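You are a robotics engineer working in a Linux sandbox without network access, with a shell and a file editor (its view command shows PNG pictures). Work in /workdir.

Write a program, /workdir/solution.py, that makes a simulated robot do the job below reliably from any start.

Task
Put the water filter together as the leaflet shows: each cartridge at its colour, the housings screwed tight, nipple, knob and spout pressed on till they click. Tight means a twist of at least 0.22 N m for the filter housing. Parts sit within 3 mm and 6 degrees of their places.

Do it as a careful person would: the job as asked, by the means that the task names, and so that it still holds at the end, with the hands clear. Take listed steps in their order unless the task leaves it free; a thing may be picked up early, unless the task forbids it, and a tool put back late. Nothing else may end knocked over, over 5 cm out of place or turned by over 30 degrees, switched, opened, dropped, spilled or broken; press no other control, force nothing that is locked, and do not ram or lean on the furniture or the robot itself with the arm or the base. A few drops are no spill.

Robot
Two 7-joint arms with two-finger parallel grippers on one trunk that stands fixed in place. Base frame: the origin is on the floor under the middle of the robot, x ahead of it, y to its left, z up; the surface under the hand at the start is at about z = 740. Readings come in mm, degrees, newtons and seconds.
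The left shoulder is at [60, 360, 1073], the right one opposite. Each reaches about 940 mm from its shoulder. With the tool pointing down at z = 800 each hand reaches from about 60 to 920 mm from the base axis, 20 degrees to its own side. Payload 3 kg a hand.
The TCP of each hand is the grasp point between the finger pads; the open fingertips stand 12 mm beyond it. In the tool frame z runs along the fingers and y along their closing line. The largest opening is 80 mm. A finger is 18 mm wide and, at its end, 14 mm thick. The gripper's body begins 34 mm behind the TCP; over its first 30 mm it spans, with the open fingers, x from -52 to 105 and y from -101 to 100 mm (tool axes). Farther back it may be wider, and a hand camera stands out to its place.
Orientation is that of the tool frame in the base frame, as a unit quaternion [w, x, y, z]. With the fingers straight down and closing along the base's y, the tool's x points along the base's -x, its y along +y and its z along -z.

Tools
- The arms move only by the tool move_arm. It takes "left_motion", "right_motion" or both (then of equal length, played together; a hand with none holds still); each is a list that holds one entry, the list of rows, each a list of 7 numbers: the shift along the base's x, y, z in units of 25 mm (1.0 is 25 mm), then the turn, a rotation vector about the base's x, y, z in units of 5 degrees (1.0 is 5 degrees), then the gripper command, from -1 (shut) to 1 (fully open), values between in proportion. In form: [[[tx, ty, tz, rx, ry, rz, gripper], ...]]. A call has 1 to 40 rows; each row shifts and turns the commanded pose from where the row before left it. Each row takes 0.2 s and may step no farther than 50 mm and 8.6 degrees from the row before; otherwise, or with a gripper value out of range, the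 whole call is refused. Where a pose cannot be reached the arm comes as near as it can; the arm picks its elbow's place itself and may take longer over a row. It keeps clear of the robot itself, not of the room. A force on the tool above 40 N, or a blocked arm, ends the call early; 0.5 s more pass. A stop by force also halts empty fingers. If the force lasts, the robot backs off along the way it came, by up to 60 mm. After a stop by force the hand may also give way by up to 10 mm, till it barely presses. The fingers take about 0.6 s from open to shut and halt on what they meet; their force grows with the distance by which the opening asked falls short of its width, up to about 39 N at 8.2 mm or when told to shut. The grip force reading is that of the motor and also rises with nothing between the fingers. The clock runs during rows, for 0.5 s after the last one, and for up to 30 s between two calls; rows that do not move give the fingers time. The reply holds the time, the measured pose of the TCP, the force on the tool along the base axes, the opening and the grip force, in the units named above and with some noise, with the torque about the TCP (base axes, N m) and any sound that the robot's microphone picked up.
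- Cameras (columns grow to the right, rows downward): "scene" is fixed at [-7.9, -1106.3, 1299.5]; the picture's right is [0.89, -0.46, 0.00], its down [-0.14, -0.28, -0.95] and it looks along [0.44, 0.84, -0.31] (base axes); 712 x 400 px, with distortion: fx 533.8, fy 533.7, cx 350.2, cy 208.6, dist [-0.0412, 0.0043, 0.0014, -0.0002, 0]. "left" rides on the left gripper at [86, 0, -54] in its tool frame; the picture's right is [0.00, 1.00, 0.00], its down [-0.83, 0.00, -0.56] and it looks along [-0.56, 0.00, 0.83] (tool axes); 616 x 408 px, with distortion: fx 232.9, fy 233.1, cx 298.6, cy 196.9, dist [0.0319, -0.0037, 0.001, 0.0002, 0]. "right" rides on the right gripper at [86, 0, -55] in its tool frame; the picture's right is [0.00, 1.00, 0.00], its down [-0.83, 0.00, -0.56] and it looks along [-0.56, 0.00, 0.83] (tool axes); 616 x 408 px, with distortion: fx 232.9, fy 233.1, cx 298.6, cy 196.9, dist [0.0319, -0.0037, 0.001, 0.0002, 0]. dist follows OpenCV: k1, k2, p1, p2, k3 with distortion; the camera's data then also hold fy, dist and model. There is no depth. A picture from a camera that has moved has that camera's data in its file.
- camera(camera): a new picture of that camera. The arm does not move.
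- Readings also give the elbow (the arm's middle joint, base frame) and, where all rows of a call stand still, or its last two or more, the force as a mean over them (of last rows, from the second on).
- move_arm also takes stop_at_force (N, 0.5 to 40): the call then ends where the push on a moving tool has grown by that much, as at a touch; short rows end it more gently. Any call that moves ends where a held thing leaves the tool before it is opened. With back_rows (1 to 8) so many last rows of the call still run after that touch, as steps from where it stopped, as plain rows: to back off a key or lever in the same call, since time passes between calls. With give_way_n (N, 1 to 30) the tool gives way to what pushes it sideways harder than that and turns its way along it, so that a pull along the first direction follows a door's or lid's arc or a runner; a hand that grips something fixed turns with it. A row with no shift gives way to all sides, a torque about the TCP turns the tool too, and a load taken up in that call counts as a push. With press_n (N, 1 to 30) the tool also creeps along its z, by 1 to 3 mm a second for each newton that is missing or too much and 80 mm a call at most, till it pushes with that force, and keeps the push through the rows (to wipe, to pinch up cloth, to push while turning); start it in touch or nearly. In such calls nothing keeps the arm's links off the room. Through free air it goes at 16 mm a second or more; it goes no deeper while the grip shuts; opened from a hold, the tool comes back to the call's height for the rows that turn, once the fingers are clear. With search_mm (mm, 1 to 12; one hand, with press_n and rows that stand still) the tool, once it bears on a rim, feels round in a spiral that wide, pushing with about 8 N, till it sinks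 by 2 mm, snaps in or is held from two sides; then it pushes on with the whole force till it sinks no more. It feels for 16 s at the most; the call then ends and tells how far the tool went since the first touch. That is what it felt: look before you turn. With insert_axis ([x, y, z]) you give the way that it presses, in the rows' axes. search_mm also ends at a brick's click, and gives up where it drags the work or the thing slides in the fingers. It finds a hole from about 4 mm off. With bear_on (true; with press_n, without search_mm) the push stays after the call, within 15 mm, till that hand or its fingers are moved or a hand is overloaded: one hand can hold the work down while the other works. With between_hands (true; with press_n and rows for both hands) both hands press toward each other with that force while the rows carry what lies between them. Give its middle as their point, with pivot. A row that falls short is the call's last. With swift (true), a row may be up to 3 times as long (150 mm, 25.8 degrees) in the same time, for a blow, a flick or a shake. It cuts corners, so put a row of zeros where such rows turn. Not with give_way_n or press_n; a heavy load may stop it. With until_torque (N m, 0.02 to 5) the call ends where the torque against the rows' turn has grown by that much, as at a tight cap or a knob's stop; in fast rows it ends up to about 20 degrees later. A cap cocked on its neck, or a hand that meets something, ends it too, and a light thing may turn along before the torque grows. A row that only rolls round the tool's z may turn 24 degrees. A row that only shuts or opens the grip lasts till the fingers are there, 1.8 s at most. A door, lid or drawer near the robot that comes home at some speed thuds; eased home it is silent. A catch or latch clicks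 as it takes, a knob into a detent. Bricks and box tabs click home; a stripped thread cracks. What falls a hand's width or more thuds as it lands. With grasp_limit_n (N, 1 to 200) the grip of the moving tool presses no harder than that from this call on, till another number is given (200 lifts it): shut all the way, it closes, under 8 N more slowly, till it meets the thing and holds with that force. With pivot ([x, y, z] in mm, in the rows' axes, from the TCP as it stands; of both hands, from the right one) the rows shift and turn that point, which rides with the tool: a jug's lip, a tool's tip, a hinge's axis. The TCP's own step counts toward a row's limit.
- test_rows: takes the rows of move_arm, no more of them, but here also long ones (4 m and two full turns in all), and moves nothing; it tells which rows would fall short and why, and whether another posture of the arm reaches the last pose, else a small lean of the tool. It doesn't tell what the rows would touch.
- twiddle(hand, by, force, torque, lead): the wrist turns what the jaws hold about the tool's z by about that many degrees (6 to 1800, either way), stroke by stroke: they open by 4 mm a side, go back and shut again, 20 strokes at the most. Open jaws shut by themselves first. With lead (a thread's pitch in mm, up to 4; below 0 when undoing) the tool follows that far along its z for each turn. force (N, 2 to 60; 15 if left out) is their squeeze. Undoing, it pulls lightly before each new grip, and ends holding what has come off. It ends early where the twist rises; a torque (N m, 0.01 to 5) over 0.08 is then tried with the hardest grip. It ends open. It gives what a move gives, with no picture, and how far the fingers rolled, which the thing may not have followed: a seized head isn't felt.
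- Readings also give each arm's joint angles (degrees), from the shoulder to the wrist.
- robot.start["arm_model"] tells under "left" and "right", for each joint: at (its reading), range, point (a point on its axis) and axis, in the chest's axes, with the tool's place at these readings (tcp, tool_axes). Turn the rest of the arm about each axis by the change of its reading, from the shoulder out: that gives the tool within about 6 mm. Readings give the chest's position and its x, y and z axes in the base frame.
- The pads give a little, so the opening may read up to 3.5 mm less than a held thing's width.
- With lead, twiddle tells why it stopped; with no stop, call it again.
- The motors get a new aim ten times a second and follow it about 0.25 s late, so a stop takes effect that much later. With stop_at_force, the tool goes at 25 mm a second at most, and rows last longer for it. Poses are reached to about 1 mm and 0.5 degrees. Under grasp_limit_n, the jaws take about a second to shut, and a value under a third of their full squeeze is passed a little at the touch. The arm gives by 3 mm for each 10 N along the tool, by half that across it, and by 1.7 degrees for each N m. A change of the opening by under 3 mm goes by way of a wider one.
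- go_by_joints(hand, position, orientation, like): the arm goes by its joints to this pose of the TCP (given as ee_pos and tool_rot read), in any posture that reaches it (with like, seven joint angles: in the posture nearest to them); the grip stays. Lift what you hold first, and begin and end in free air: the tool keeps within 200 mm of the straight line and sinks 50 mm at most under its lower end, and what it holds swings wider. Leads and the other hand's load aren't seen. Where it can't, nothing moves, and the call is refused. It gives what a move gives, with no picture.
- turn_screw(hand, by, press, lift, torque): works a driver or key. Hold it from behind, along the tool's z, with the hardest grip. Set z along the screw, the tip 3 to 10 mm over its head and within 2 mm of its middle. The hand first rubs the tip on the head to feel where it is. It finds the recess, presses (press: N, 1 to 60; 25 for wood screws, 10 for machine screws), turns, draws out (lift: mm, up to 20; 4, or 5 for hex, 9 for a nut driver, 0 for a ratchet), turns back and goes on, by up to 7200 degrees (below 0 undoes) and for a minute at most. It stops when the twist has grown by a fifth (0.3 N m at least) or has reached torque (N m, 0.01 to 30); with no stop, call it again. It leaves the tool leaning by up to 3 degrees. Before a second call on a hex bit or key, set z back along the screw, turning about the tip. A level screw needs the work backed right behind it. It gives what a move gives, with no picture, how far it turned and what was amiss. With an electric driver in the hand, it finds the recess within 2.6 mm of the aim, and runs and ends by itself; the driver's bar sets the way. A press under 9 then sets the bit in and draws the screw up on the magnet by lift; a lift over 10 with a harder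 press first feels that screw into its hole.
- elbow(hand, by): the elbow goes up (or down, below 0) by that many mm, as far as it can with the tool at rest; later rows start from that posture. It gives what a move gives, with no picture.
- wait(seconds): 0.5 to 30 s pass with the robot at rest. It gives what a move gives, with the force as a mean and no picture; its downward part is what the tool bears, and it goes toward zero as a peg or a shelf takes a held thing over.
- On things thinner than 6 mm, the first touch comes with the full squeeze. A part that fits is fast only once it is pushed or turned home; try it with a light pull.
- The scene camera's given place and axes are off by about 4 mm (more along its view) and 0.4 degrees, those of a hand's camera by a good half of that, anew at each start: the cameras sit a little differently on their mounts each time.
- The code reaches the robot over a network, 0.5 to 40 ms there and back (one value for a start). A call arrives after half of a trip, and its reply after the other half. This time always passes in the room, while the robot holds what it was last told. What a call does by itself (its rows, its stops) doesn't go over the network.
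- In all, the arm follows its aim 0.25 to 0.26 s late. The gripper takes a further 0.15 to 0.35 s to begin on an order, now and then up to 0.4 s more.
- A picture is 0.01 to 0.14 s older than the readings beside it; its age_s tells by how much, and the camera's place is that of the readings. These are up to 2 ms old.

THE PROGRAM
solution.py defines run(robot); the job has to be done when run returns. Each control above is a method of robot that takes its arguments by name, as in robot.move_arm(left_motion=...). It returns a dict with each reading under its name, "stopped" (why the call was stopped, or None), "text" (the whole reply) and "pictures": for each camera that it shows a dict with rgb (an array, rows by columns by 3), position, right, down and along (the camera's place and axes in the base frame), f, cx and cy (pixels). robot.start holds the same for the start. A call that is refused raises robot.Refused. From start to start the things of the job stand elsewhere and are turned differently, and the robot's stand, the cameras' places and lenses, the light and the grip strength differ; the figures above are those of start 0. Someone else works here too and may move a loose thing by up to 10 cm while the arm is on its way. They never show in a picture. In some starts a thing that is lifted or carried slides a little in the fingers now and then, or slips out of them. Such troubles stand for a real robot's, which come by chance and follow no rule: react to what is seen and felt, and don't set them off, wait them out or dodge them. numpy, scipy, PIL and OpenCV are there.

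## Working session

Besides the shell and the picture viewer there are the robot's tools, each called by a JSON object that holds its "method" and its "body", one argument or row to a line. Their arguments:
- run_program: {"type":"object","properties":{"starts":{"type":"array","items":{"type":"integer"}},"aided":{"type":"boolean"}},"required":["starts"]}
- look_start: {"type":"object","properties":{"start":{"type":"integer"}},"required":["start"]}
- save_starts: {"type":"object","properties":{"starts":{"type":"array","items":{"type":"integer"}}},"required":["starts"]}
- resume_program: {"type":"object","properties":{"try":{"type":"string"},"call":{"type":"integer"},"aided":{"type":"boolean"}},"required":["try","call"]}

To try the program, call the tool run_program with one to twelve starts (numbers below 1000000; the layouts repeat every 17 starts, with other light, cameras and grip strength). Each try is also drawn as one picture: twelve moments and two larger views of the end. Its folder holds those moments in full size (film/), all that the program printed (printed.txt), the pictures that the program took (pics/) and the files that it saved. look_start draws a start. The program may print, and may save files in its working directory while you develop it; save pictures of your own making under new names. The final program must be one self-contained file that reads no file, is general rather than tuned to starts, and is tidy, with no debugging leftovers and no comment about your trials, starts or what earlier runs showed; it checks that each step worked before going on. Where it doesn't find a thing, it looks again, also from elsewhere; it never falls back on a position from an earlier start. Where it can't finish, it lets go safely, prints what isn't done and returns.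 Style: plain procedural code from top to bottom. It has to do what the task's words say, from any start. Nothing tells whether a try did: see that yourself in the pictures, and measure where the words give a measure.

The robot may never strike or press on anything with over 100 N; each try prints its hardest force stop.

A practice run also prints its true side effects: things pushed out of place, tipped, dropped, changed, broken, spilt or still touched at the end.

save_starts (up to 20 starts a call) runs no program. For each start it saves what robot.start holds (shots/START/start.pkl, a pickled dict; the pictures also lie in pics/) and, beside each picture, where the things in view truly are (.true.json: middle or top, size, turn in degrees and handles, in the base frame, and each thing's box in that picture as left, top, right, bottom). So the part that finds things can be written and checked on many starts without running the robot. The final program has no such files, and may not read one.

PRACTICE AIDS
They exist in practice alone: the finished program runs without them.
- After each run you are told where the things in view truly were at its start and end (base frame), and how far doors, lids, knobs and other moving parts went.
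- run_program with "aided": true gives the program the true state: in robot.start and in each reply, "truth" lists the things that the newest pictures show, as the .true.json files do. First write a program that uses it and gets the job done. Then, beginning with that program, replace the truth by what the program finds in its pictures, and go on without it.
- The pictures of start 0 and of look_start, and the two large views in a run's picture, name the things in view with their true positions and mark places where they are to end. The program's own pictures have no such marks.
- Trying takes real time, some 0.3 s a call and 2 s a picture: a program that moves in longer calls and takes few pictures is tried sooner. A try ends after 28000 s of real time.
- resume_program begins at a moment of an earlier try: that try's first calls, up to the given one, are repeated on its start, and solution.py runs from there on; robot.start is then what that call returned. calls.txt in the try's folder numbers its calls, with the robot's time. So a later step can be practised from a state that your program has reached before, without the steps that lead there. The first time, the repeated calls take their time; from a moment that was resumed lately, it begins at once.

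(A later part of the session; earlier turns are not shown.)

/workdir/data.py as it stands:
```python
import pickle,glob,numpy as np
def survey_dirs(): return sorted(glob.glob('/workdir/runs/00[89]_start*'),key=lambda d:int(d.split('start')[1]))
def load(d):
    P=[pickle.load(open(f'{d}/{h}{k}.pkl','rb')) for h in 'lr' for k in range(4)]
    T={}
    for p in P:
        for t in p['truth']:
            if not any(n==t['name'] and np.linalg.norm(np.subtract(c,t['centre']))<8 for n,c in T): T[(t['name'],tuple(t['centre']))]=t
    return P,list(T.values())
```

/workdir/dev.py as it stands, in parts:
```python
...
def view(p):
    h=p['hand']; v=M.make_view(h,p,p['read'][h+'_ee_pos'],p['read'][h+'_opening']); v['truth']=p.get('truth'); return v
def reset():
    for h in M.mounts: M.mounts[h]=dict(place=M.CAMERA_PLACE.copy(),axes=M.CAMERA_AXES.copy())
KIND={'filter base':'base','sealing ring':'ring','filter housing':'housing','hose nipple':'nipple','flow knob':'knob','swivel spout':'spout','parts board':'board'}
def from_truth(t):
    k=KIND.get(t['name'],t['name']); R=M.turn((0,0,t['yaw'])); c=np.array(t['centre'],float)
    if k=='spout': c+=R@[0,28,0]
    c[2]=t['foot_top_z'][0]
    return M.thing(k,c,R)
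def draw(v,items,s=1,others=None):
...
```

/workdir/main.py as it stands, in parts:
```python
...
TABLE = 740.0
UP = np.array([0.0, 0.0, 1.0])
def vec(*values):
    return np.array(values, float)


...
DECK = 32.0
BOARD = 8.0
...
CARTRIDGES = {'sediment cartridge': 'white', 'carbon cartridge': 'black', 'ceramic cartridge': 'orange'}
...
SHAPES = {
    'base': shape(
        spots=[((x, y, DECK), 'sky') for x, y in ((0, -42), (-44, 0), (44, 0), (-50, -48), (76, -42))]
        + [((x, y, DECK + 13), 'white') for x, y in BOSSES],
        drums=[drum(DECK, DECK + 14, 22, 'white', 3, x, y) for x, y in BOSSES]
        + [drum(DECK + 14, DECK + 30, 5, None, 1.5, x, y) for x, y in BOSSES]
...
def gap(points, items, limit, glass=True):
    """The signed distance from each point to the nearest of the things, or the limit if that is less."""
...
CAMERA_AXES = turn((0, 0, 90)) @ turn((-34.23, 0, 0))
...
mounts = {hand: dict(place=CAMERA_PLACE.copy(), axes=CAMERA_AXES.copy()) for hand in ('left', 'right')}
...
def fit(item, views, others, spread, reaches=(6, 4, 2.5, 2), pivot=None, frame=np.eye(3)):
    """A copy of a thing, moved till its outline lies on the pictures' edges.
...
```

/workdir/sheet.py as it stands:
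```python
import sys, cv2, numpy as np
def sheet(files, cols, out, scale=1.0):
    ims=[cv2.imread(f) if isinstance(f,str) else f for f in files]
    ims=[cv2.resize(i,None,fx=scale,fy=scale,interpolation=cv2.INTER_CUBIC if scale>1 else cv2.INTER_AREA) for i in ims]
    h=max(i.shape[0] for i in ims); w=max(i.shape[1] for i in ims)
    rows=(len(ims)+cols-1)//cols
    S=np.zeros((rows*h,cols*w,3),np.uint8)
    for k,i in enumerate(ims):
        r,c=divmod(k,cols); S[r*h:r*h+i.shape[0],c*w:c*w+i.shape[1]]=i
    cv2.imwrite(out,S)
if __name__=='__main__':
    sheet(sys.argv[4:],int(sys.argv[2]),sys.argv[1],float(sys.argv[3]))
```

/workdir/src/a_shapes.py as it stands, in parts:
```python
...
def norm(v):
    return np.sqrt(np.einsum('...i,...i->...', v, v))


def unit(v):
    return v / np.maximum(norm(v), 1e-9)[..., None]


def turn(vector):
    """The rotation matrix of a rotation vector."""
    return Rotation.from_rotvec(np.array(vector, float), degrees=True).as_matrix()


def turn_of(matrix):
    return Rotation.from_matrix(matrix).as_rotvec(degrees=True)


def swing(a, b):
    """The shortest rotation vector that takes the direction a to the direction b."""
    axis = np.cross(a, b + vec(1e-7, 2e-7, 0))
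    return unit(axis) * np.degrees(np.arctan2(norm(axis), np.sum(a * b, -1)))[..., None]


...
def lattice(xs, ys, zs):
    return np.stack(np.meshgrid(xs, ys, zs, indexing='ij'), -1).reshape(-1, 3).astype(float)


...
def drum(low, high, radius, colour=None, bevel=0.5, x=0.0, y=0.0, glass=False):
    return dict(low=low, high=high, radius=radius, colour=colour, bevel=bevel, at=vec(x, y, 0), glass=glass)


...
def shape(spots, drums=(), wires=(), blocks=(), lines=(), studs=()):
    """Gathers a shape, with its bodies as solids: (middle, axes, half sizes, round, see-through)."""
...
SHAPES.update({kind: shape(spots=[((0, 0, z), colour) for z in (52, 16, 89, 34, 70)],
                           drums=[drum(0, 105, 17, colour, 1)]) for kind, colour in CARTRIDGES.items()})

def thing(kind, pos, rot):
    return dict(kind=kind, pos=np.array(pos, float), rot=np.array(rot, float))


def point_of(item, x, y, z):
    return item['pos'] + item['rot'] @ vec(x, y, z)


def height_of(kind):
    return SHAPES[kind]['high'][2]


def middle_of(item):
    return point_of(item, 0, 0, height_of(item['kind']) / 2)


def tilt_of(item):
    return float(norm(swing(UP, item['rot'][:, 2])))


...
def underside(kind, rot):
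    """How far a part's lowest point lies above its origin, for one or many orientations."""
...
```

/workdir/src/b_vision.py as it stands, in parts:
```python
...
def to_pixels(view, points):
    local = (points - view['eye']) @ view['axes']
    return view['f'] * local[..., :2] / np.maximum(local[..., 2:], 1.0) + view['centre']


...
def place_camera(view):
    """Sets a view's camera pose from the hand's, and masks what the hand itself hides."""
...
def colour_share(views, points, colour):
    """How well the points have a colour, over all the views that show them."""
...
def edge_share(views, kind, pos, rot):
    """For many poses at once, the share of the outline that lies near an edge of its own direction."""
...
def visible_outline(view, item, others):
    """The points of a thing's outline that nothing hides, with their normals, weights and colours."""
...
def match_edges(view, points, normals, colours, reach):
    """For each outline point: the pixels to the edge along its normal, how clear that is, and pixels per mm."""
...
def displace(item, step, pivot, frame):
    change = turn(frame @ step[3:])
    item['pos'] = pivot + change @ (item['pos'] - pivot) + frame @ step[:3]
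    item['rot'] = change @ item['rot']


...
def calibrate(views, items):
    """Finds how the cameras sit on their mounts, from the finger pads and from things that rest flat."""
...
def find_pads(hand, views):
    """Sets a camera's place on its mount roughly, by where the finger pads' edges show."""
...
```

View /workdir/v/c.png

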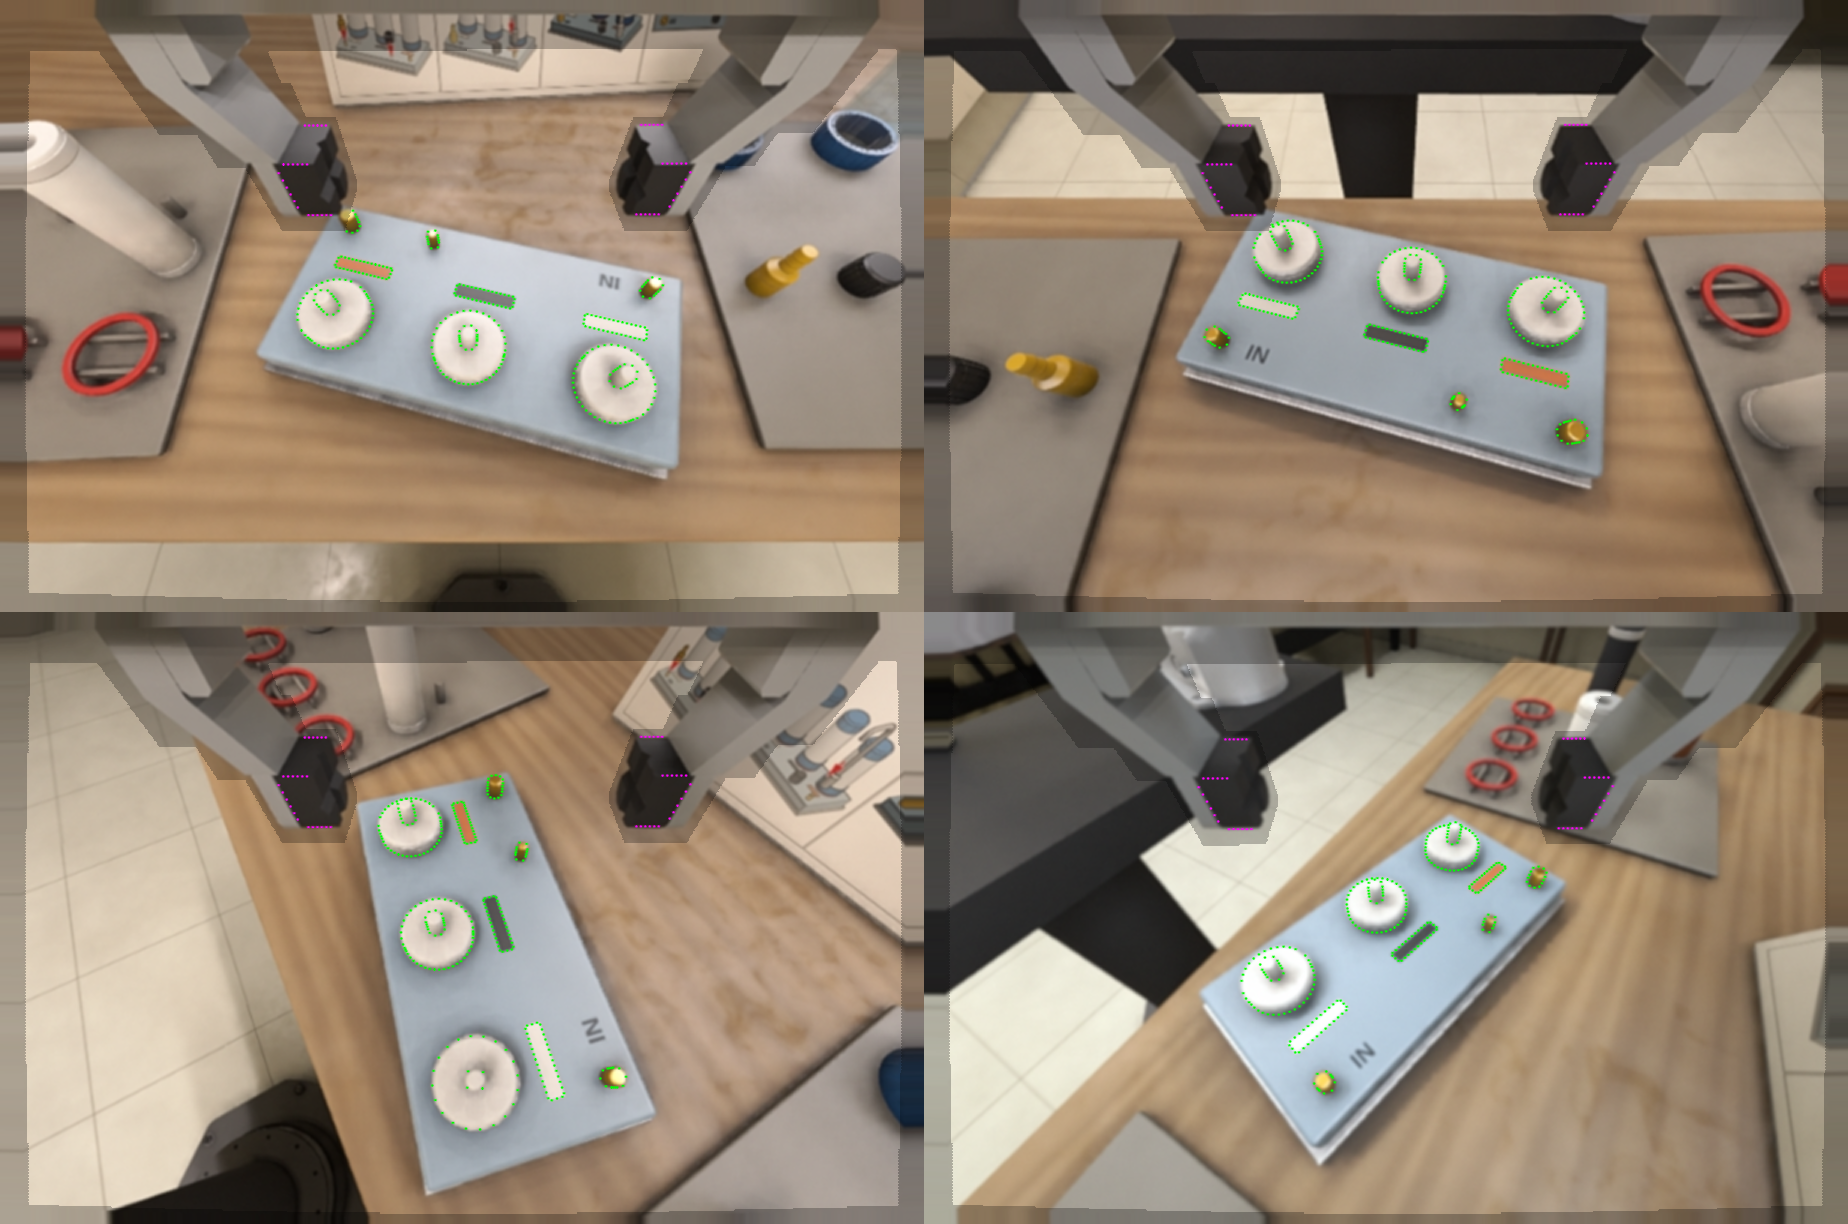

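```bash
cd /workdir && cat > src/c_search.py <<'E'
# ---------------------------------------------------------------- finding things

FLAT = ('base', 'board', 'leaflet')
RESTING = (15, 15, 0.3, 0.05, 0.05, 8)
FREE = (15, 15, 6, 12, 12, 15)
WORK_AREA = (vec(250, -850), vec(1150, 850))


def orientations(kind):
    """The ways in which a thing may stand or lie, in groups that differ only by a turn about the vertical."""
    if kind in FLAT:
        groups = [(0, 0, {'base': range(0, 360, 4), 'board': range(-180, 0, 4), 'leaflet': range(-130, -50, 3)}[kind])]
    elif kind == 'spout':
        groups = [(0, 0, range(0, 360, 12))] + [(88, spin, range(0, 360, 6)) for spin in (0, 180)]
    elif kind == 'ring':
        groups = [(0, 0, [0])] + [(tilt, 0, range(0, 360, 40)) for tilt in (15, 32)]
    elif kind in CARTRIDGES:
        groups = [(0, 0, [0]), (90, 0, range(0, 180, 10)), (72, 0, range(0, 360, 15)), (50, 0, range(0, 360, 20))]
    else:
        groups = [(0, 0, [0]), (180, 0, [0]), (23, 0, range(0, 360, 45))]
        groups += [(tilt, 0, range(0, 360, 12)) for tilt in (90, 72, 108)]
    return [turn(np.outer(yaws, UP)) @ turn((0, tilt, 0)) @ turn((0, 0, spin)) for tilt, spin, yaws in groups]


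def level_at(points, items):
    """The height of the flat surface under each point: the table, a board or the base."""
    level = np.full(points.shape[:-1], TABLE)
    for item in items:
        if item['kind'] in ('base', 'board'):
            inside = (abs((points - item['pos']) @ item['rot']) < SHAPES[item['kind']]['high'])[..., :2].all(-1)
            level = np.maximum(level, inside * (TABLE + (DECK if item['kind'] == 'base' else BOARD)))
    return level


def candidates(kind, views, known, area):
    """The poses in an area at which a thing's spots show their colours."""
    spots = SHAPES[kind]['spots']
    step = {'board': 9, 'leaflet': 9, 'base': 6, 'ring': 3, 'nipple': 3, 'knob': 4, 'spout': 4}.get(kind, 5)
    levels = (0,) if kind in FLAT else (0, BOARD, 2 * BOARD, DECK) if kind == 'ring' else (0, BOARD, DECK)
    found = []
    for rots in orientations(kind):
        heights = TABLE + vec(*levels) - (0 if kind in FLAT else underside(kind, rots[0])) + rots[0, 2] @ spots[0][0]
        anchors = lattice(*(np.arange(low, high, step) for low, high in zip(*area)), heights)
        share = colour_share(views, anchors, spots[0][1])
        keep = np.flatnonzero(share > 0.5)
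        keep = keep[gap(anchors[keep], known, 2) > 1]
        which, way = np.repeat(keep, len(rots)), np.tile(np.arange(len(rots)), len(keep))
        total = share[which]
        for count, (spot, colour) in enumerate(spots[1:], 2):
            total = total + colour_share(views, anchors[which] + (rots @ (spot - spots[0][0]))[way], colour)
            keep = total > 0.55 * count - 0.15
            which, way, total = which[keep], way[keep], total[keep]
        keep = np.argsort(-total)[:4000]
        found.append((anchors[which[keep]] - rots[way[keep]] @ spots[0][0], rots[way[keep]], total[keep] / len(spots)))
    return [np.concatenate(column) for column in zip(*found)]


def spot_share(item, views):
    return np.mean([colour_share(views, point_of(item, *spot), colour) for spot, colour in SHAPES[item['kind']]['spots']])


def settle(item, views, others):
    """Fits a part freely, and then once more as standing or lying flat if it nearly does."""
    item = fit(item, views, others, FREE)
    kind, axis = item['kind'], item['rot'][:, 2]
    level = level_at(middle_of(item), others)
    for direction in () if kind == 'spout' else (UP, -UP, unit(axis * vec(1, 1, 0))):
        lean = swing(axis, direction)
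        if norm(lean) < (9 if kind == 'knob' else 4 if direction[2] else 2.5):
            flat = dict(item)
            displace(flat, np.r_[0, 0, 0, lean], middle_of(flat), np.eye(3))
            height = flat['pos'][2] + underside(kind, flat['rot']) - level
            flat['pos'] = flat['pos'] - UP * height * (abs(height) < 3)
            return fit(flat, views, others, RESTING, (2.5, 2))
    return item


def is_clear_of(item, others):
    """Whether a thing could be where it seems to be, without sinking into the table or into other things."""
    if item['kind'] in FLAT:
        return gap(item['pos'] + UP, others, 60) > 50
    solids = SHAPES[item['kind']]['solids']
    points = np.array([point_of(item, *middle) for middle, _, _, _, _ in solids])
    room = gap(points, others, 30) - [min(half) for _, _, half, _, _ in solids]
    twins = [other for other in others if other['kind'] == item['kind'] and norm(middle_of(other) - middle_of(item)) < 25]
    return room.min() > -4 and not twins and item['pos'][2] + underside(item['kind'], item['rot']) > TABLE - 5


def search(kind, count, views, known, area=WORK_AREA):
    """Up to so many things of a kind, apart from the known things, the surest first."""
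    pos, rot, colour = candidates(kind, views, known, area)
    if not len(pos):
        return []
    score = np.concatenate([edge_share(views, kind, pos[k:k + 2000], rot[k:k + 2000]) for k in range(0, len(pos), 2000)])
    score *= np.sqrt(colour)
    tips = pos + rot @ SHAPES[kind]['high'] if kind in FLAT else pos + rot[:, :, 2] * height_of(kind)
    fitted = []
    while len(fitted) < 6 + 3 * count and score.max() > 0.15:
        best = score.argmax()
        item = thing(kind, pos[best], rot[best])
        item = fit(item, views, known, RESTING) if kind in FLAT else settle(item, views, known)
        item['sure'] = item['match'] * item['seen'] / (item['seen'] + 0.3) * min(1, spot_share(item, views) / 0.65)
        fitted.append(item)
        score[(norm(pos - pos[best]) < 12) & (norm(tips - tips[best]) < 12)] = 0
        score[norm(pos + tips - pos[best] - tips[best]) < 70] *= 0.8
    found = []
    for item in sorted(fitted, key=lambda item: -item['sure']):
        if item['sure'] > 0.42 and len(found) < count and is_clear_of(item, known + found):
            found.append(item)
    return found


E
cat > t2.py <<'E'
from dev import *
N={'base':1,'leaflet':1,'board':2,'ring':3,'housing':3,'ceramic cartridge':1,'carbon cartridge':1,'sediment cartridge':1,'nipple':1,'spout':1,'knob':1}
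sel=[int(a) for a in sys.argv[1].split(',')]
for d in survey_dirs():
    s=int(d.split('start')[1])
    if s not in sel: continue
    reset(); P,T=load(d); V=[view(p) for p in P]
    for h in M.mounts: M.find_pads(h,[v for v in V if v['hand']==h])
    M.calibrate(V,[]); known=[]; out=[]
    for k,n in N.items():
        t0=time.time(); F=M.search(k,n+1,V,known); known+=F[:n]; o=f'{k[:5]} {time.time()-t0:.0f}s'
        for i,f in enumerate(F):
            c=M.point_of(f,0,-28*(k=='spout'),M.height_of(k)/2)
            E=[(c-t['centre'])[:2 if k in M.FLAT else 3] for t in T if KIND.get(t['name'],t['name'])==k]
            e=min(map(np.linalg.norm,E)) if E else -1
            o+=f" {f['sure']:.2f}/{e:.1f}"+(f"/t{M.tilt_of(f):.0f}" if M.tilt_of(f)>1 else '')+('!!' if e>4 else '') if i<n else f" (x{f['sure']:.2f})"
        out.append(o+(' MISSING' if len(F)<n else ''))
    print(s,' | '.join(out),flush=True)
    pickle.dump((known,M.mounts),open(f'v/known{s}.pkl','wb'))
    sheet([draw(V[i],known) for i in (2,1,6,5,0,7)],3,f'v/d{s}.png')
E
export OMP_NUM_THREADS=1; python t2.py 1 & sleep 1; python t2.py 12; wait
```

```text
1 base 3s 0.66/0.6 | leafl 1s 0.68/1.3 | board 1s 0.63/1.7 0.56/2.1 | ring 1s 0.80/3.7 0.79/3.2 0.78/3.3 | housi 1s 0.59/2.7 0.56/2.7/t90 0.53/2.3 | ceram 1s 0.71/1.0 | carbo 1s 0.75/2.0/t93 (x0.52) | sedim 8s 0.60/0.8 | nippl 2s 0.62/1.6 | spout 5s 0.59/2.9/t2 | knob 2s 0.66/2.2/t90
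12 base 3s 0.67/2.1 | leafl 1s 0.69/1.5 | board 1s 0.58/2.8 0.52/1.3 | ring 1s 0.73/3.9 0.72/4.3!! 0.72/3.7 | housi 1s 0.52/1.6 0.49/1.5 0.45/2.0 | ceram 1s 0.65/1.1 | carbo 1s 0.72/2.2 | sedim 7s 0.74/2.2/t71 | nippl 1s 0.63/2.0 | spout 5s MISSING | knob 1s 0.79/1.5/t22
```

View /workdir/v/d12.png

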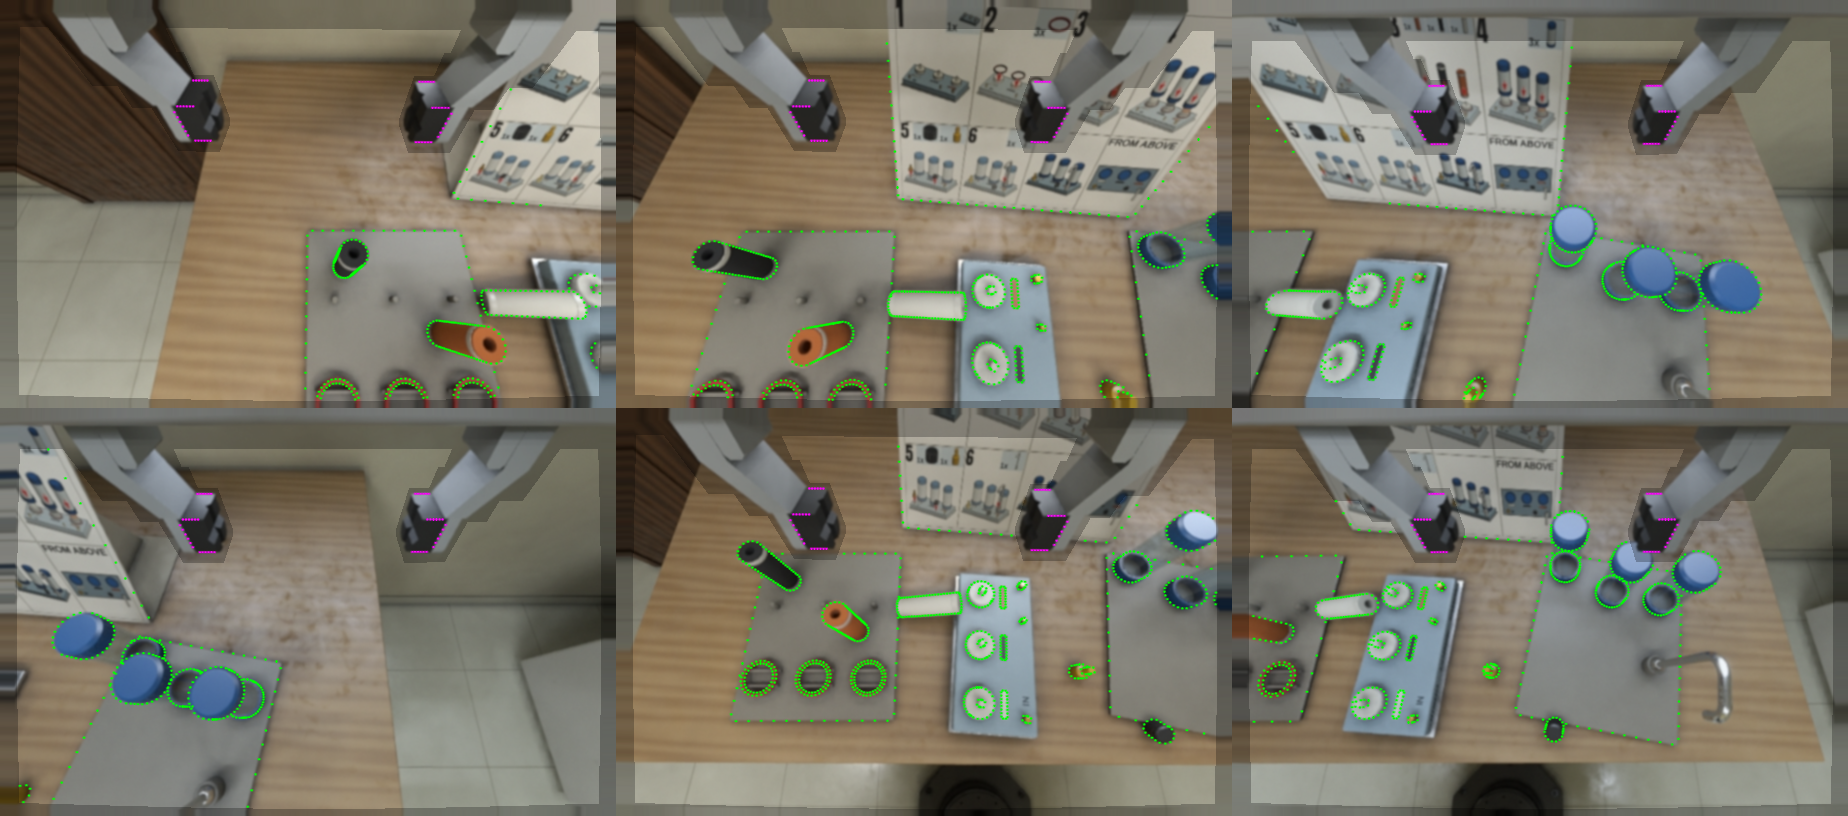

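```bash
cd /workdir && export OMP_NUM_THREADS=1; python t2.py 2,3,4,5,6,7,8 & sleep 1; python t2.py 9,10,11,13,14,15,16; wait
cat > t3.py <<'E'
from dev import *
for d in survey_dirs():
    s=int(d.split('start')[1]); known,m=pickle.load(open(f'v/known{s}.pkl','rb')); M.mounts.update(m)
    P,T=load(d); V=[view(p) for p in P]
    def err():
        E=[]
        for f in known:
            if f['kind'] in('spout','leaflet','board'): continue
            g=M.fit(f,V,known,M.FREE,(3,2)); c=M.middle_of(g)
            e=min([(c-t['centre']) for t in T if KIND.get(t['name'],t['name'])==f['kind']],key=np.linalg.norm)
            if np.linalg.norm(e)<8: E.append(e)
        return np.median(E,0),round(np.median(np.linalg.norm(np.array(E)[:,:2],axis=1)),2)
    a=err(); it=[f for f in known if f['kind'] in('base','ring')]
    for f in it: f['pos'][2]={'base':740.5,'ring':756}[f['kind']]
    M.calibrate(V,it)
    print(s,a,err(),*[M.turn_of(M.mounts[h]['axes']@M.CAMERA_AXES.T) for h in M.mounts],*[M.mounts[h]['place'] for h in M.mounts])
    pickle.dump((known,M.mounts),open(f'v/knownc{s}.pkl','wb'))
E
python t3.py
```

```text
9 base 2s 0.69/3.1 | leafl 1s 0.64/1.0 | board 1s 0.65/1.9 0.63/2.7 | ring 1s 0.76/3.6 0.73/4.0 0.73/4.0!! | housi 1s 0.62/2.7 0.55/1.8 MISSING | ceram 1s 0.58/0.6 | carbo 1s 0.61/11.0/t90!! | sedim 7s MISSING | nippl 1s 0.68/2.3 | spout 4s MISSING | knob 1s 0.83/2.5 (x0.46)
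2 base 3s 0.78/1.6 | leafl 1s 0.76/3.3 | board 1s 0.65/2.0 0.61/1.1 | ring 1s 0.80/3.3 0.78/3.3 0.76/2.7 | housi 1s 0.70/0.8 0.65/0.8 MISSING | ceram 1s 0.69/1.7 | carbo 1s 0.73/10.4/t90!! (x0.53) | sedim 8s 0.81/1.4/t90 | nippl 2s 0.71/0.3 | spout 6s 0.60/0.9 | knob 2s 0.85/0.3/t180
10 base 3s 0.73/1.6 | leafl 1s 0.75/1.0 | board 1s 0.59/0.6 MISSING | ring 1s 0.78/4.0!! 0.78/4.0 0.76/3.2 | housi 1s 0.71/2.5 0.65/2.5 0.62/2.4 | ceram 1s 0.64/1.2 | carbo 1s 0.73/1.6 | sedim 8s 0.68/1.0 | nippl 1s 0.74/1.2 | spout 4s 0.51/3.2 | knob 1s 0.89/0.5/t180
3 base 2s 0.75/1.3 | leafl 1s 0.73/1.5 | board 1s 0.65/1.5 0.64/2.2 | ring 1s 0.76/3.8 0.75/4.1!! 0.74/3.2 | housi 1s 0.65/2.8/t90 0.63/1.0 0.62/1.3 | ceram 1s 0.61/0.7 | carbo 1s 0.79/0.8 | sedim 6s MISSING | nippl 2s 0.61/1.2 | spout 4s MISSING | knob 1s 0.59/1.4 (x0.44)
11 base 3s 0.74/1.3 | leafl 1s 0.66/3.7 | board 1s 0.66/1.3 0.61/0.4 | ring 1s 0.80/3.8 0.79/2.9 0.79/3.4 | housi 0s MISSING | ceram 1s 0.69/1.2 | carbo 1s 0.77/1.3 (x0.50) | sedim 6s 0.66/0.9 (x0.50) | nippl 2s 0.63/0.2 | spout 5s 0.59/0.9 | knob 2s 0.85/0.5
4 base 3s 0.69/0.3 | leafl 1s 0.67/1.7 | board 1s 0.64/0.7 0.61/2.0 (x0.43) | ring 1s 0.76/4.0!! 0.76/3.6 0.74/3.6 | housi 1s 0.67/0.8/t90 0.60/1.3 0.60/2.0/t90 | ceram 1s 0.62/9.8!! | carbo 1s 0.62/5.7!! (x0.53) | sedim 7s 0.56/1.9 (x0.46) | nippl 1s 0.65/1.0 | spout 5s 0.53/1.3/t2 | knob 2s 0.82/0.6
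5 base 2s 0.70/0.5 | leafl 1s 0.59/1.3 | board 0s 0.48/1.0 MISSING | ring 1s 0.78/4.6!! 0.77/2.5 0.74/2.9/t4 | housi 1s 0.63/2.1/t90 MISSING | ceram 1s 0.70/1.9 (x0.51) | carbo 1s 0.79/1.9 | sedim 4s MISSING | nippl 2s 0.66/1.5 | spout 3s MISSING | knob 1s 0.80/1.6
13 base 2s 0.78/1.4 | leafl 1s 0.71/1.6 | board 1s 0.62/1.0 MISSING | ring 1s 0.79/3.2 0.78/2.7 0.77/3.7 | housi 1s 0.69/0.9 0.68/0.7/t90 0.64/0.7 | ceram 1s 0.69/1.3 | carbo 1s 0.80/1.2 | sedim 6s MISSING | nippl 1s 0.74/0.7 | spout 3s 0.58/1.2/t1 | knob 1s 0.83/1.1/t162 (x0.51)
14 base 2s 0.72/0.6 | leafl 1s 0.76/2.5 | board 1s 0.66/0.9 0.58/1.3 | ring 1s 0.78/3.1 0.78/3.6 0.77/3.8 | housi 0s MISSING | ceram 1s 0.63/0.8 (x0.42) | carbo 1s 0.78/0.6 (x0.42) | sedim 5s 0.82/1.0/t90 | nippl 1s 0.67/1.2 | spout 4s MISSING | knob 1s 0.88/0.7
6 base 3s 0.77/1.4 | leafl 1s 0.74/2.0 | board 1s 0.64/0.5 0.58/0.3 | ring 1s 0.79/3.2 0.77/2.7 0.77/2.0 | housi 1s 0.66/0.9 0.62/0.9 MISSING | ceram 0s 0.71/1.0 | carbo 1s 0.77/0.5 (x0.44) | sedim 6s 0.48/346.5/t90!! | nippl 1s 0.65/0.4 | spout 4s 0.50/0.5 | knob 2s 0.84/0.3
15 base 3s 0.72/1.4 | leafl 1s 0.77/0.7 | board 1s 0.57/2.1 0.54/1.3 | ring 1s 0.75/4.3!! 0.75/3.9 0.74/3.8 | housi 0s MISSING | ceram 0s 0.68/1.9 | carbo 1s 0.73/2.2 (x0.45) | sedim 6s 0.62/1.9 | nippl 1s 0.66/1.5 | spout 5s 0.60/0.5 | knob 1s 0.80/1.8/t24
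7 base 2s 0.72/1.4 | leafl 1s 0.71/1.4 | board 1s 0.65/1.3 0.60/2.1 | ring 1s 0.77/3.7 0.77/4.0/t5 0.76/1.8 | housi 1s 0.64/1.7/t90 0.62/1.2/t90 0.58/1.8 | ceram 0s 0.65/1.0 | carbo 1s 0.74/0.9 (x0.45) | sedim 7s MISSING | nippl 1s 0.65/1.2 | spout 4s MISSING | knob 1s 0.83/2.0
16 base 2s 0.67/1.2 | leafl 1s 0.66/3.0 | board 1s MISSING | ring 1s 0.80/4.0 0.78/3.6 0.77/3.2 | housi 1s 0.58/2.9 0.57/2.7 MISSING | ceram 0s 0.71/1.7 | carbo 1s 0.72/2.0 (x0.55) | sedim 6s 0.62/0.9 (x0.46) | nippl 1s 0.55/1.4 | spout 5s 0.46/1.3 | knob 2s 0.66/1.2/t180 (x0.42)
8 base 2s 0.71/1.2 | leafl 1s 0.64/1.5 | board 1s 0.68/2.1 0.67/0.7 | ring 1s 0.76/4.3!! 0.76/4.7!! 0.75/2.6 | housi 1s 0.63/0.9 0.60/1.2 0.60/1.5/t90 | ceram 1s 0.67/0.9 | carbo 1s 0.77/1.4 | sedim 7s 0.75/0.2/t90 | nippl 1s 0.61/1.0 | spout 5s MISSING | knob 1s 0.59/1.2/t180 (x0.43)
1 (array([-0.65, -1.16, -0.16]), np.float64(1.36)) (array([-0.21, -1.11,  0.25]), np.float64(1.2)) [ 0.07 -0.04 -0.1 ] [ 0.06 -0.11 -0.07] [ 86.12   1.4  -57.89] [ 86.82  -0.65 -54.79]
2 (array([ 0.26, -0.86,  0.93]), np.float64(1.14)) (array([ 1.04, -0.91,  0.54]), np.float64(1.47)) [ 0.18 -0.08 -0.18] [ 0.15 -0.13  0.14] [ 86.94   0.83 -56.24] [ 86.27   0.09 -55.62]
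3 (array([-1.11, -0.25,  0.47]), np.float64(1.27)) (array([ 0.26, -0.96,  0.31]), np.float64(1.31)) [ 0.18 -0.2  -0.02] [ 0.1  -0.02  0.08] [ 83.22   3.59 -53.27] [ 84.06  -0.25 -54.74]
4 (array([-0.51, -0.44,  0.86]), np.float64(1.02)) (array([ 0.1 , -0.6 ,  0.52]), np.float64(0.78)) [0.1  0.02 0.01] [ 0.12  0.34 -0.28] [ 84.59   0.21 -54.39] [ 87.4   -1.52 -54.91]
5 (array([-1.02, -0.34,  1.62]), np.float64(1.11)) (array([ 0.48, -0.9 ,  1.04]), np.float64(1.2)) [ 0.33 -0.14 -0.04] [ 0.03 -0.25 -0.13] [ 81.94  -0.61 -54.49] [ 86.95   2.64 -56.07]
6 (array([ 0.13, -0.21,  0.47]), np.float64(0.52)) (array([ 0.53, -0.44,  0.45]), np.float64(0.69)) [ 0.27 -0.13 -0.25] [ 0.17  0.37 -0.12] [ 87.89   0.78 -58.79] [ 85.25   1.19 -50.73]
7 (array([-0.59,  0.  , -0.59]), np.float64(1.01)) (array([ 0.42, -0.94,  0.49]), np.float64(1.2)) [0.27 0.05 0.04] [-0.22 -0.02  0.18] [ 83.85   1.63 -53.57] [ 84.1    1.01 -55.92]
8 (array([-0.65,  0.1 , -0.16]), np.float64(0.94)) (array([ 0.79, -0.53,  0.56]), np.float64(1.08)) [ 0.16 -0.15  0.19] [ 0.16  0.   -0.16] [ 84.14   1.13 -58.11] [ 85.74  -0.37 -59.06]
9 (array([-2.34, -0.12,  0.89]), np.float64(2.34)) (array([ 0.19, -0.47, -0.29]), np.float64(0.72)) [ 0.03 -0.02 -0.19] [ 0.18 -0.32 -0.03] [ 84.14  -2.32 -51.67] [ 84.4   -1.19 -57.56]
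10 (array([-1.19,  0.08,  0.3 ]), np.float64(1.31)) (array([ 0.11, -0.49,  0.19]), np.float64(0.8)) [-0.08 -0.27  0.08] [0.17 0.12 0.13] [ 87.65  -2.39 -55.68] [ 84.2    0.8  -54.66]
11 (array([ 0.74, -0.11,  1.94]), np.float64(0.75)) (array([ 1.25, -0.44,  1.56]), np.float64(1.28)) [ 0.23  0.06 -0.09] [ 0.02 -0.23  0.12] [ 83.89  -0.24 -54.88] [ 85.59  -1.74 -55.95]
12 (array([-2.01, -0.57,  0.53]), np.float64(2.11)) (array([-0.15, -0.96,  0.37]), np.float64(1.19)) [ 0.28 -0.24 -0.18] [ 0.05 -0.12  0.08] [ 84.28  -1.34 -52.45] [ 86.06  -1.3  -55.49]
13 (array([-0.29,  0.17, -0.05]), np.float64(0.54)) (array([ 0.31, -0.29,  0.01]), np.float64(0.69)) [-0.23 -0.11  0.19] [0.07 0.21 0.02] [ 85.66  -0.27 -55.98] [ 86.83  -1.79 -56.48]
14 (array([0.22, 0.04, 1.  ]), np.float64(0.56)) (array([ 1.09, -0.7 ,  1.42]), np.float64(1.34)) [ 0.15 -0.04 -0.02] [ 0.14 -0.04  0.03] [ 82.6   -1.16 -53.86] [ 86.44  -0.86 -51.02]
15 (array([-1.39, -1.13,  0.89]), np.float64(1.87)) (array([ 0.54, -1.13,  1.21]), np.float64(1.39)) [-0.13 -0.29 -0.04] [0.01 0.16 0.06] [ 85.37  -0.54 -55.27] [ 87.85   1.35 -62.87]
16 (array([-0.5 , -0.24,  1.85]), np.float64(0.86)) (array([-0.12, -0.74,  1.15]), np.float64(0.96)) [0.05 0.04 0.08] [ 0.14 -0.16  0.02] [ 83.02   0.35 -51.9 ] [ 82.86   0.06 -50.3 ]
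```

```bash
cd /workdir && cat > t4.py <<'E'
from dev import *
import collections
# close-up pairs, overlay + residual regression
groups=[glob.glob('runs/00[3567]_start0/*.pkl'),glob.glob('runs/01[12]_start1/*.pkl'),glob.glob('runs/011_start9/*.pkl'),glob.glob('runs/011_start14/*.pkl')]
pairs=collections.defaultdict(list)
for fs in groups:
    reset(); P=[pickle.load(open(f,'rb')) for f in sorted(fs)]; P=[p for p in P if 'read' in p and p.get('truth')]
    V=[view(p) for p in P]; W=[v for v in V if v['opening']>79]
    for h in M.mounts:
        if [v for v in W if v['hand']==h]: M.find_pads(h,[v for v in W if v['hand']==h][:4])
    M.calibrate(W,[])
    for v in V:
        M.place_camera(v); del v['edges']
        its=[]
        for t in v['truth']:
            it=from_truth(t)
            if t['tilt']>80: it['rot']=it['rot']@M.turn((90,0,0)); it['pos']=t['centre']-it['rot'][:,2]*M.height_of(it['kind'])/2
            elif t['tilt']>6: continue
            its.append(it)
        for it in its:
            d=np.linalg.norm(M.middle_of(it)-v['eye'])
            if d<300 and it['kind'] not in('board','leaflet'): pairs[it['kind']].append((d,v,it,its))
ims=[]
for k,L in pairs.items():
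    L.sort(key=lambda a:a[0]); F=[]
    for d,v,it,its in L:
        f=M.fit(it,[v],its,(2,2,.3,.5,.5,2) if k!='spout' else (6,6,3,4,4,4),(5,3,3))
        if f['seen']>.45: F.append((d,v,f,[o for o in its if o is not it]))
    R=[]
    for d,v,f,o in F:
        X,N,w,c,_=M.visible_outline(v,f,o); s,cl,sc=M.match_edges(v,X,N,c,3)
        R.append(np.c_[(X-f['pos'])@f['rot'],N@f['rot'],s/sc,cl*w])
    if not R: continue
    R=np.vstack(R); R=R[R[:,7]>.4]; print(k,len(F),np.round([f['match'] for _,_,f,_ in F][:12],2))
    for b in M.SHAPES[k]['drums']:
        r=np.hypot(*(R[:,:2]-b['at'][:2]).T); m=(abs(r-b['radius']+b['bevel']/2)<b['bevel']/2+.05)&(R[:,2]>b['low']-.01)&(R[:,2]<b['high']+.01)
        print('  ',b['at'][:2],b['low'],b['high'],b['radius'],'nz bins',[(f'{np.median(R[q,6]):.2f}' if q.sum()>5 else '-') for lo,hi in((-1,-.8),(-.8,-.5),(-.5,-.02),(-.02,.02),(.02,.5),(.5,.8),(.8,1)) for q in [m&(R[:,5]>lo)&(R[:,5]<=hi)]])
    if k=='ring':
        nr=(R[:,:2]*R[:,3:5]).sum(1)/25; print('  out',np.median(R[nr>.6,6]),'in',np.median(R[nr<-.6,6]),'up',np.median(R[R[:,5]>.6,6]),'dn',np.median(R[R[:,5]<-.6,6]))
    for d,v,f,o in F[::max(1,len(F)//4)][:4]:
        im=draw(v,[f],4,o)[::-1,::-1]; u=M.to_pixels(v,M.visible_outline(v,f,[])[0])*4; c=(u.min(0)+u.max(0))/2; s=200/np.ptp(u,axis=0).max()
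        ims.append(cv2.warpAffine(cv2.GaussianBlur(im,(0,0),max(.3,.35/s)),np.array([[-s,0,120+s*c[0]],[0,-s,120+s*c[1]]]),(240,240)))
sheet(ims,8,'v/c.png')
E
python - <<'E'
s=open('/workdir/src/a_shapes.py').read()
s=s.replace("""                           drums=[drum(0, 105, 17, colour, 1)]) for kind, colour in CARTRIDGES.items()})""","""                           drums=[drum(0, 105, 17, colour, 1)] if colour == 'white' else
                           [drum(0, 9, 17.2, None, 1), drum(9, 96, 17, colour, 0), drum(96, 105, 17.2, None, 1)])
               for kind, colour in CARTRIDGES.items()})""")
open('/workdir/src/a_shapes.py','w').write(s)
E
python t4.py
```

```text
base 37 [0.64 0.63 0.59 0.71 0.66 0.67 0.84 0.77 0.85 0.82 0.84 0.81]
   [-87.  25.] 32.0 46.0 22 nz bins ['-', '-0.35', '-0.14', '0.40', '0.16', '-0.07', '-0.01']
   [ 0. 25.] 32.0 46.0 22 nz bins ['0.53', '-0.02', '-0.26', '0.43', '0.08', '-0.08', '0.21']
   [87. 25.] 32.0 46.0 22 nz bins ['0.39', '0.22', '-0.18', '0.40', '0.07', '0.08', '0.60']
   [-87.  25.] 46.0 62.0 5 nz bins ['0.48', '0.51', '0.32', '-0.02', '-0.61', '-0.09', '0.12']
   [ 0. 25.] 46.0 62.0 5 nz bins ['0.38', '0.51', '0.34', '-0.01', '-0.46', '-0.51', '0.15']
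   [87. 25.] 46.0 62.0 5 nz bins ['0.13', '0.65', '0.40', '0.02', '-0.81', '-0.29', '0.27']
   [-105.  -45.] 32.0 46.0 4.7 nz bins ['0.37', '0.57', '0.34', '0.16', '-0.18', '-0.03', '-0.24']
   [ 45. -45.] 32.0 46.0 3.7 nz bins ['0.64', '0.44', '0.24', '0.13', '-0.14', '0.09', '-0.17']
   [108. -45.] 32.0 46.0 5.7 nz bins ['0.53', '0.40', '0.25', '0.13', '-0.00', '-0.05', '0.09']
housing 31 [0.52 0.54 0.52 0.66 0.63 0.61 0.58 0.66 0.61 0.66 0.67 0.66]
   [0. 0.] 0 20 27.3 nz bins ['-0.32', '-0.15', '0.10', '1.14', '0.82', '1.14', '-2.32']
   [0. 0.] 20 104 25 nz bins ['-', '-', '-', '-', '-', '-', '-']
   [0. 0.] 104 126 27 nz bins ['-0.03', '0.01', '-0.10', '-0.05', '-0.30', '-0.76', '0.01']
nipple 17 [0.56 0.4  0.36 0.41 0.41 0.41 0.42 0.51 0.51 0.58 0.53 0.73]
   [0. 0.] 0 23 11 nz bins ['-0.02', '0.21', '-0.11', '-0.34', '-0.00', '0.22', '0.51']
   [0. 0.] 23 44 5 nz bins ['-1.29', '-1.30', '0.17', '0.47', '0.08', '-', '0.69']
knob 6 [0.77 0.83 0.75 0.86 0.67 0.82]
   [0. 0.] 0 22 13.8 nz bins ['0.17', '-0.18', '-0.09', '0.46', '0.02', '-0.02', '-0.71']
sediment cartridge 20 [0.67 0.61 0.57 0.52 0.43 0.79 0.69 0.6  0.57 0.66 0.67 0.51]
   [0. 0.] 0 105 17 nz bins ['-0.00', '-0.11', '0.20', '0.40', '0.48', '0.30', '0.38']
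ring 77 [0.57 0.5  0.56 0.39 0.33 0.45 0.57 0.6  0.5  0.47 0.31 0.39]
  out 0.7296464940765097 in 0.37962027756571554 up 0.34782952719834953 dn 0.0935046062204849
spout 5 [0.49 0.58 0.66 0.59 0.48]
   [0. 0.] 0 24 11 nz bins ['-', '-0.00', '1.03', '2.91', '0.78', '-', '-']
carbon cartridge 22 [0.8  0.71 0.71 0.37 0.45 0.75 0.51 0.47 0.7  0.71 0.71 0.63]
   [0. 0.] 0 9 17.2 nz bins ['0.37', '-0.02', '0.02', '0.11', '0.72', '0.43', '0.14']
   [0. 0.] 9 96 17 nz bins ['0.34', '-0.20', '0.00', '0.60', '0.67', '0.33', '0.31']
   [0. 0.] 96 105 17.2 nz bins ['-0.04', '0.26', '0.65', '0.39', '0.43', '0.26', '0.24']
ceramic cartridge 14 [0.7  0.72 0.73 0.8  0.46 0.56 0.64 0.6  0.59 0.57 0.7  0.66]
   [0. 0.] 0 9 17.2 nz bins ['-', '-0.29', '-0.03', '0.17', '0.64', '-', '-']
   [0. 0.] 9 96 17 nz bins ['-', '-0.43', '0.03', '0.53', '0.76', '-', '-']
   [0. 0.] 96 105 17.2 nz bins ['-0.05', '0.08', '0.43', '0.56', '0.09', '0.03', '0.30']
```

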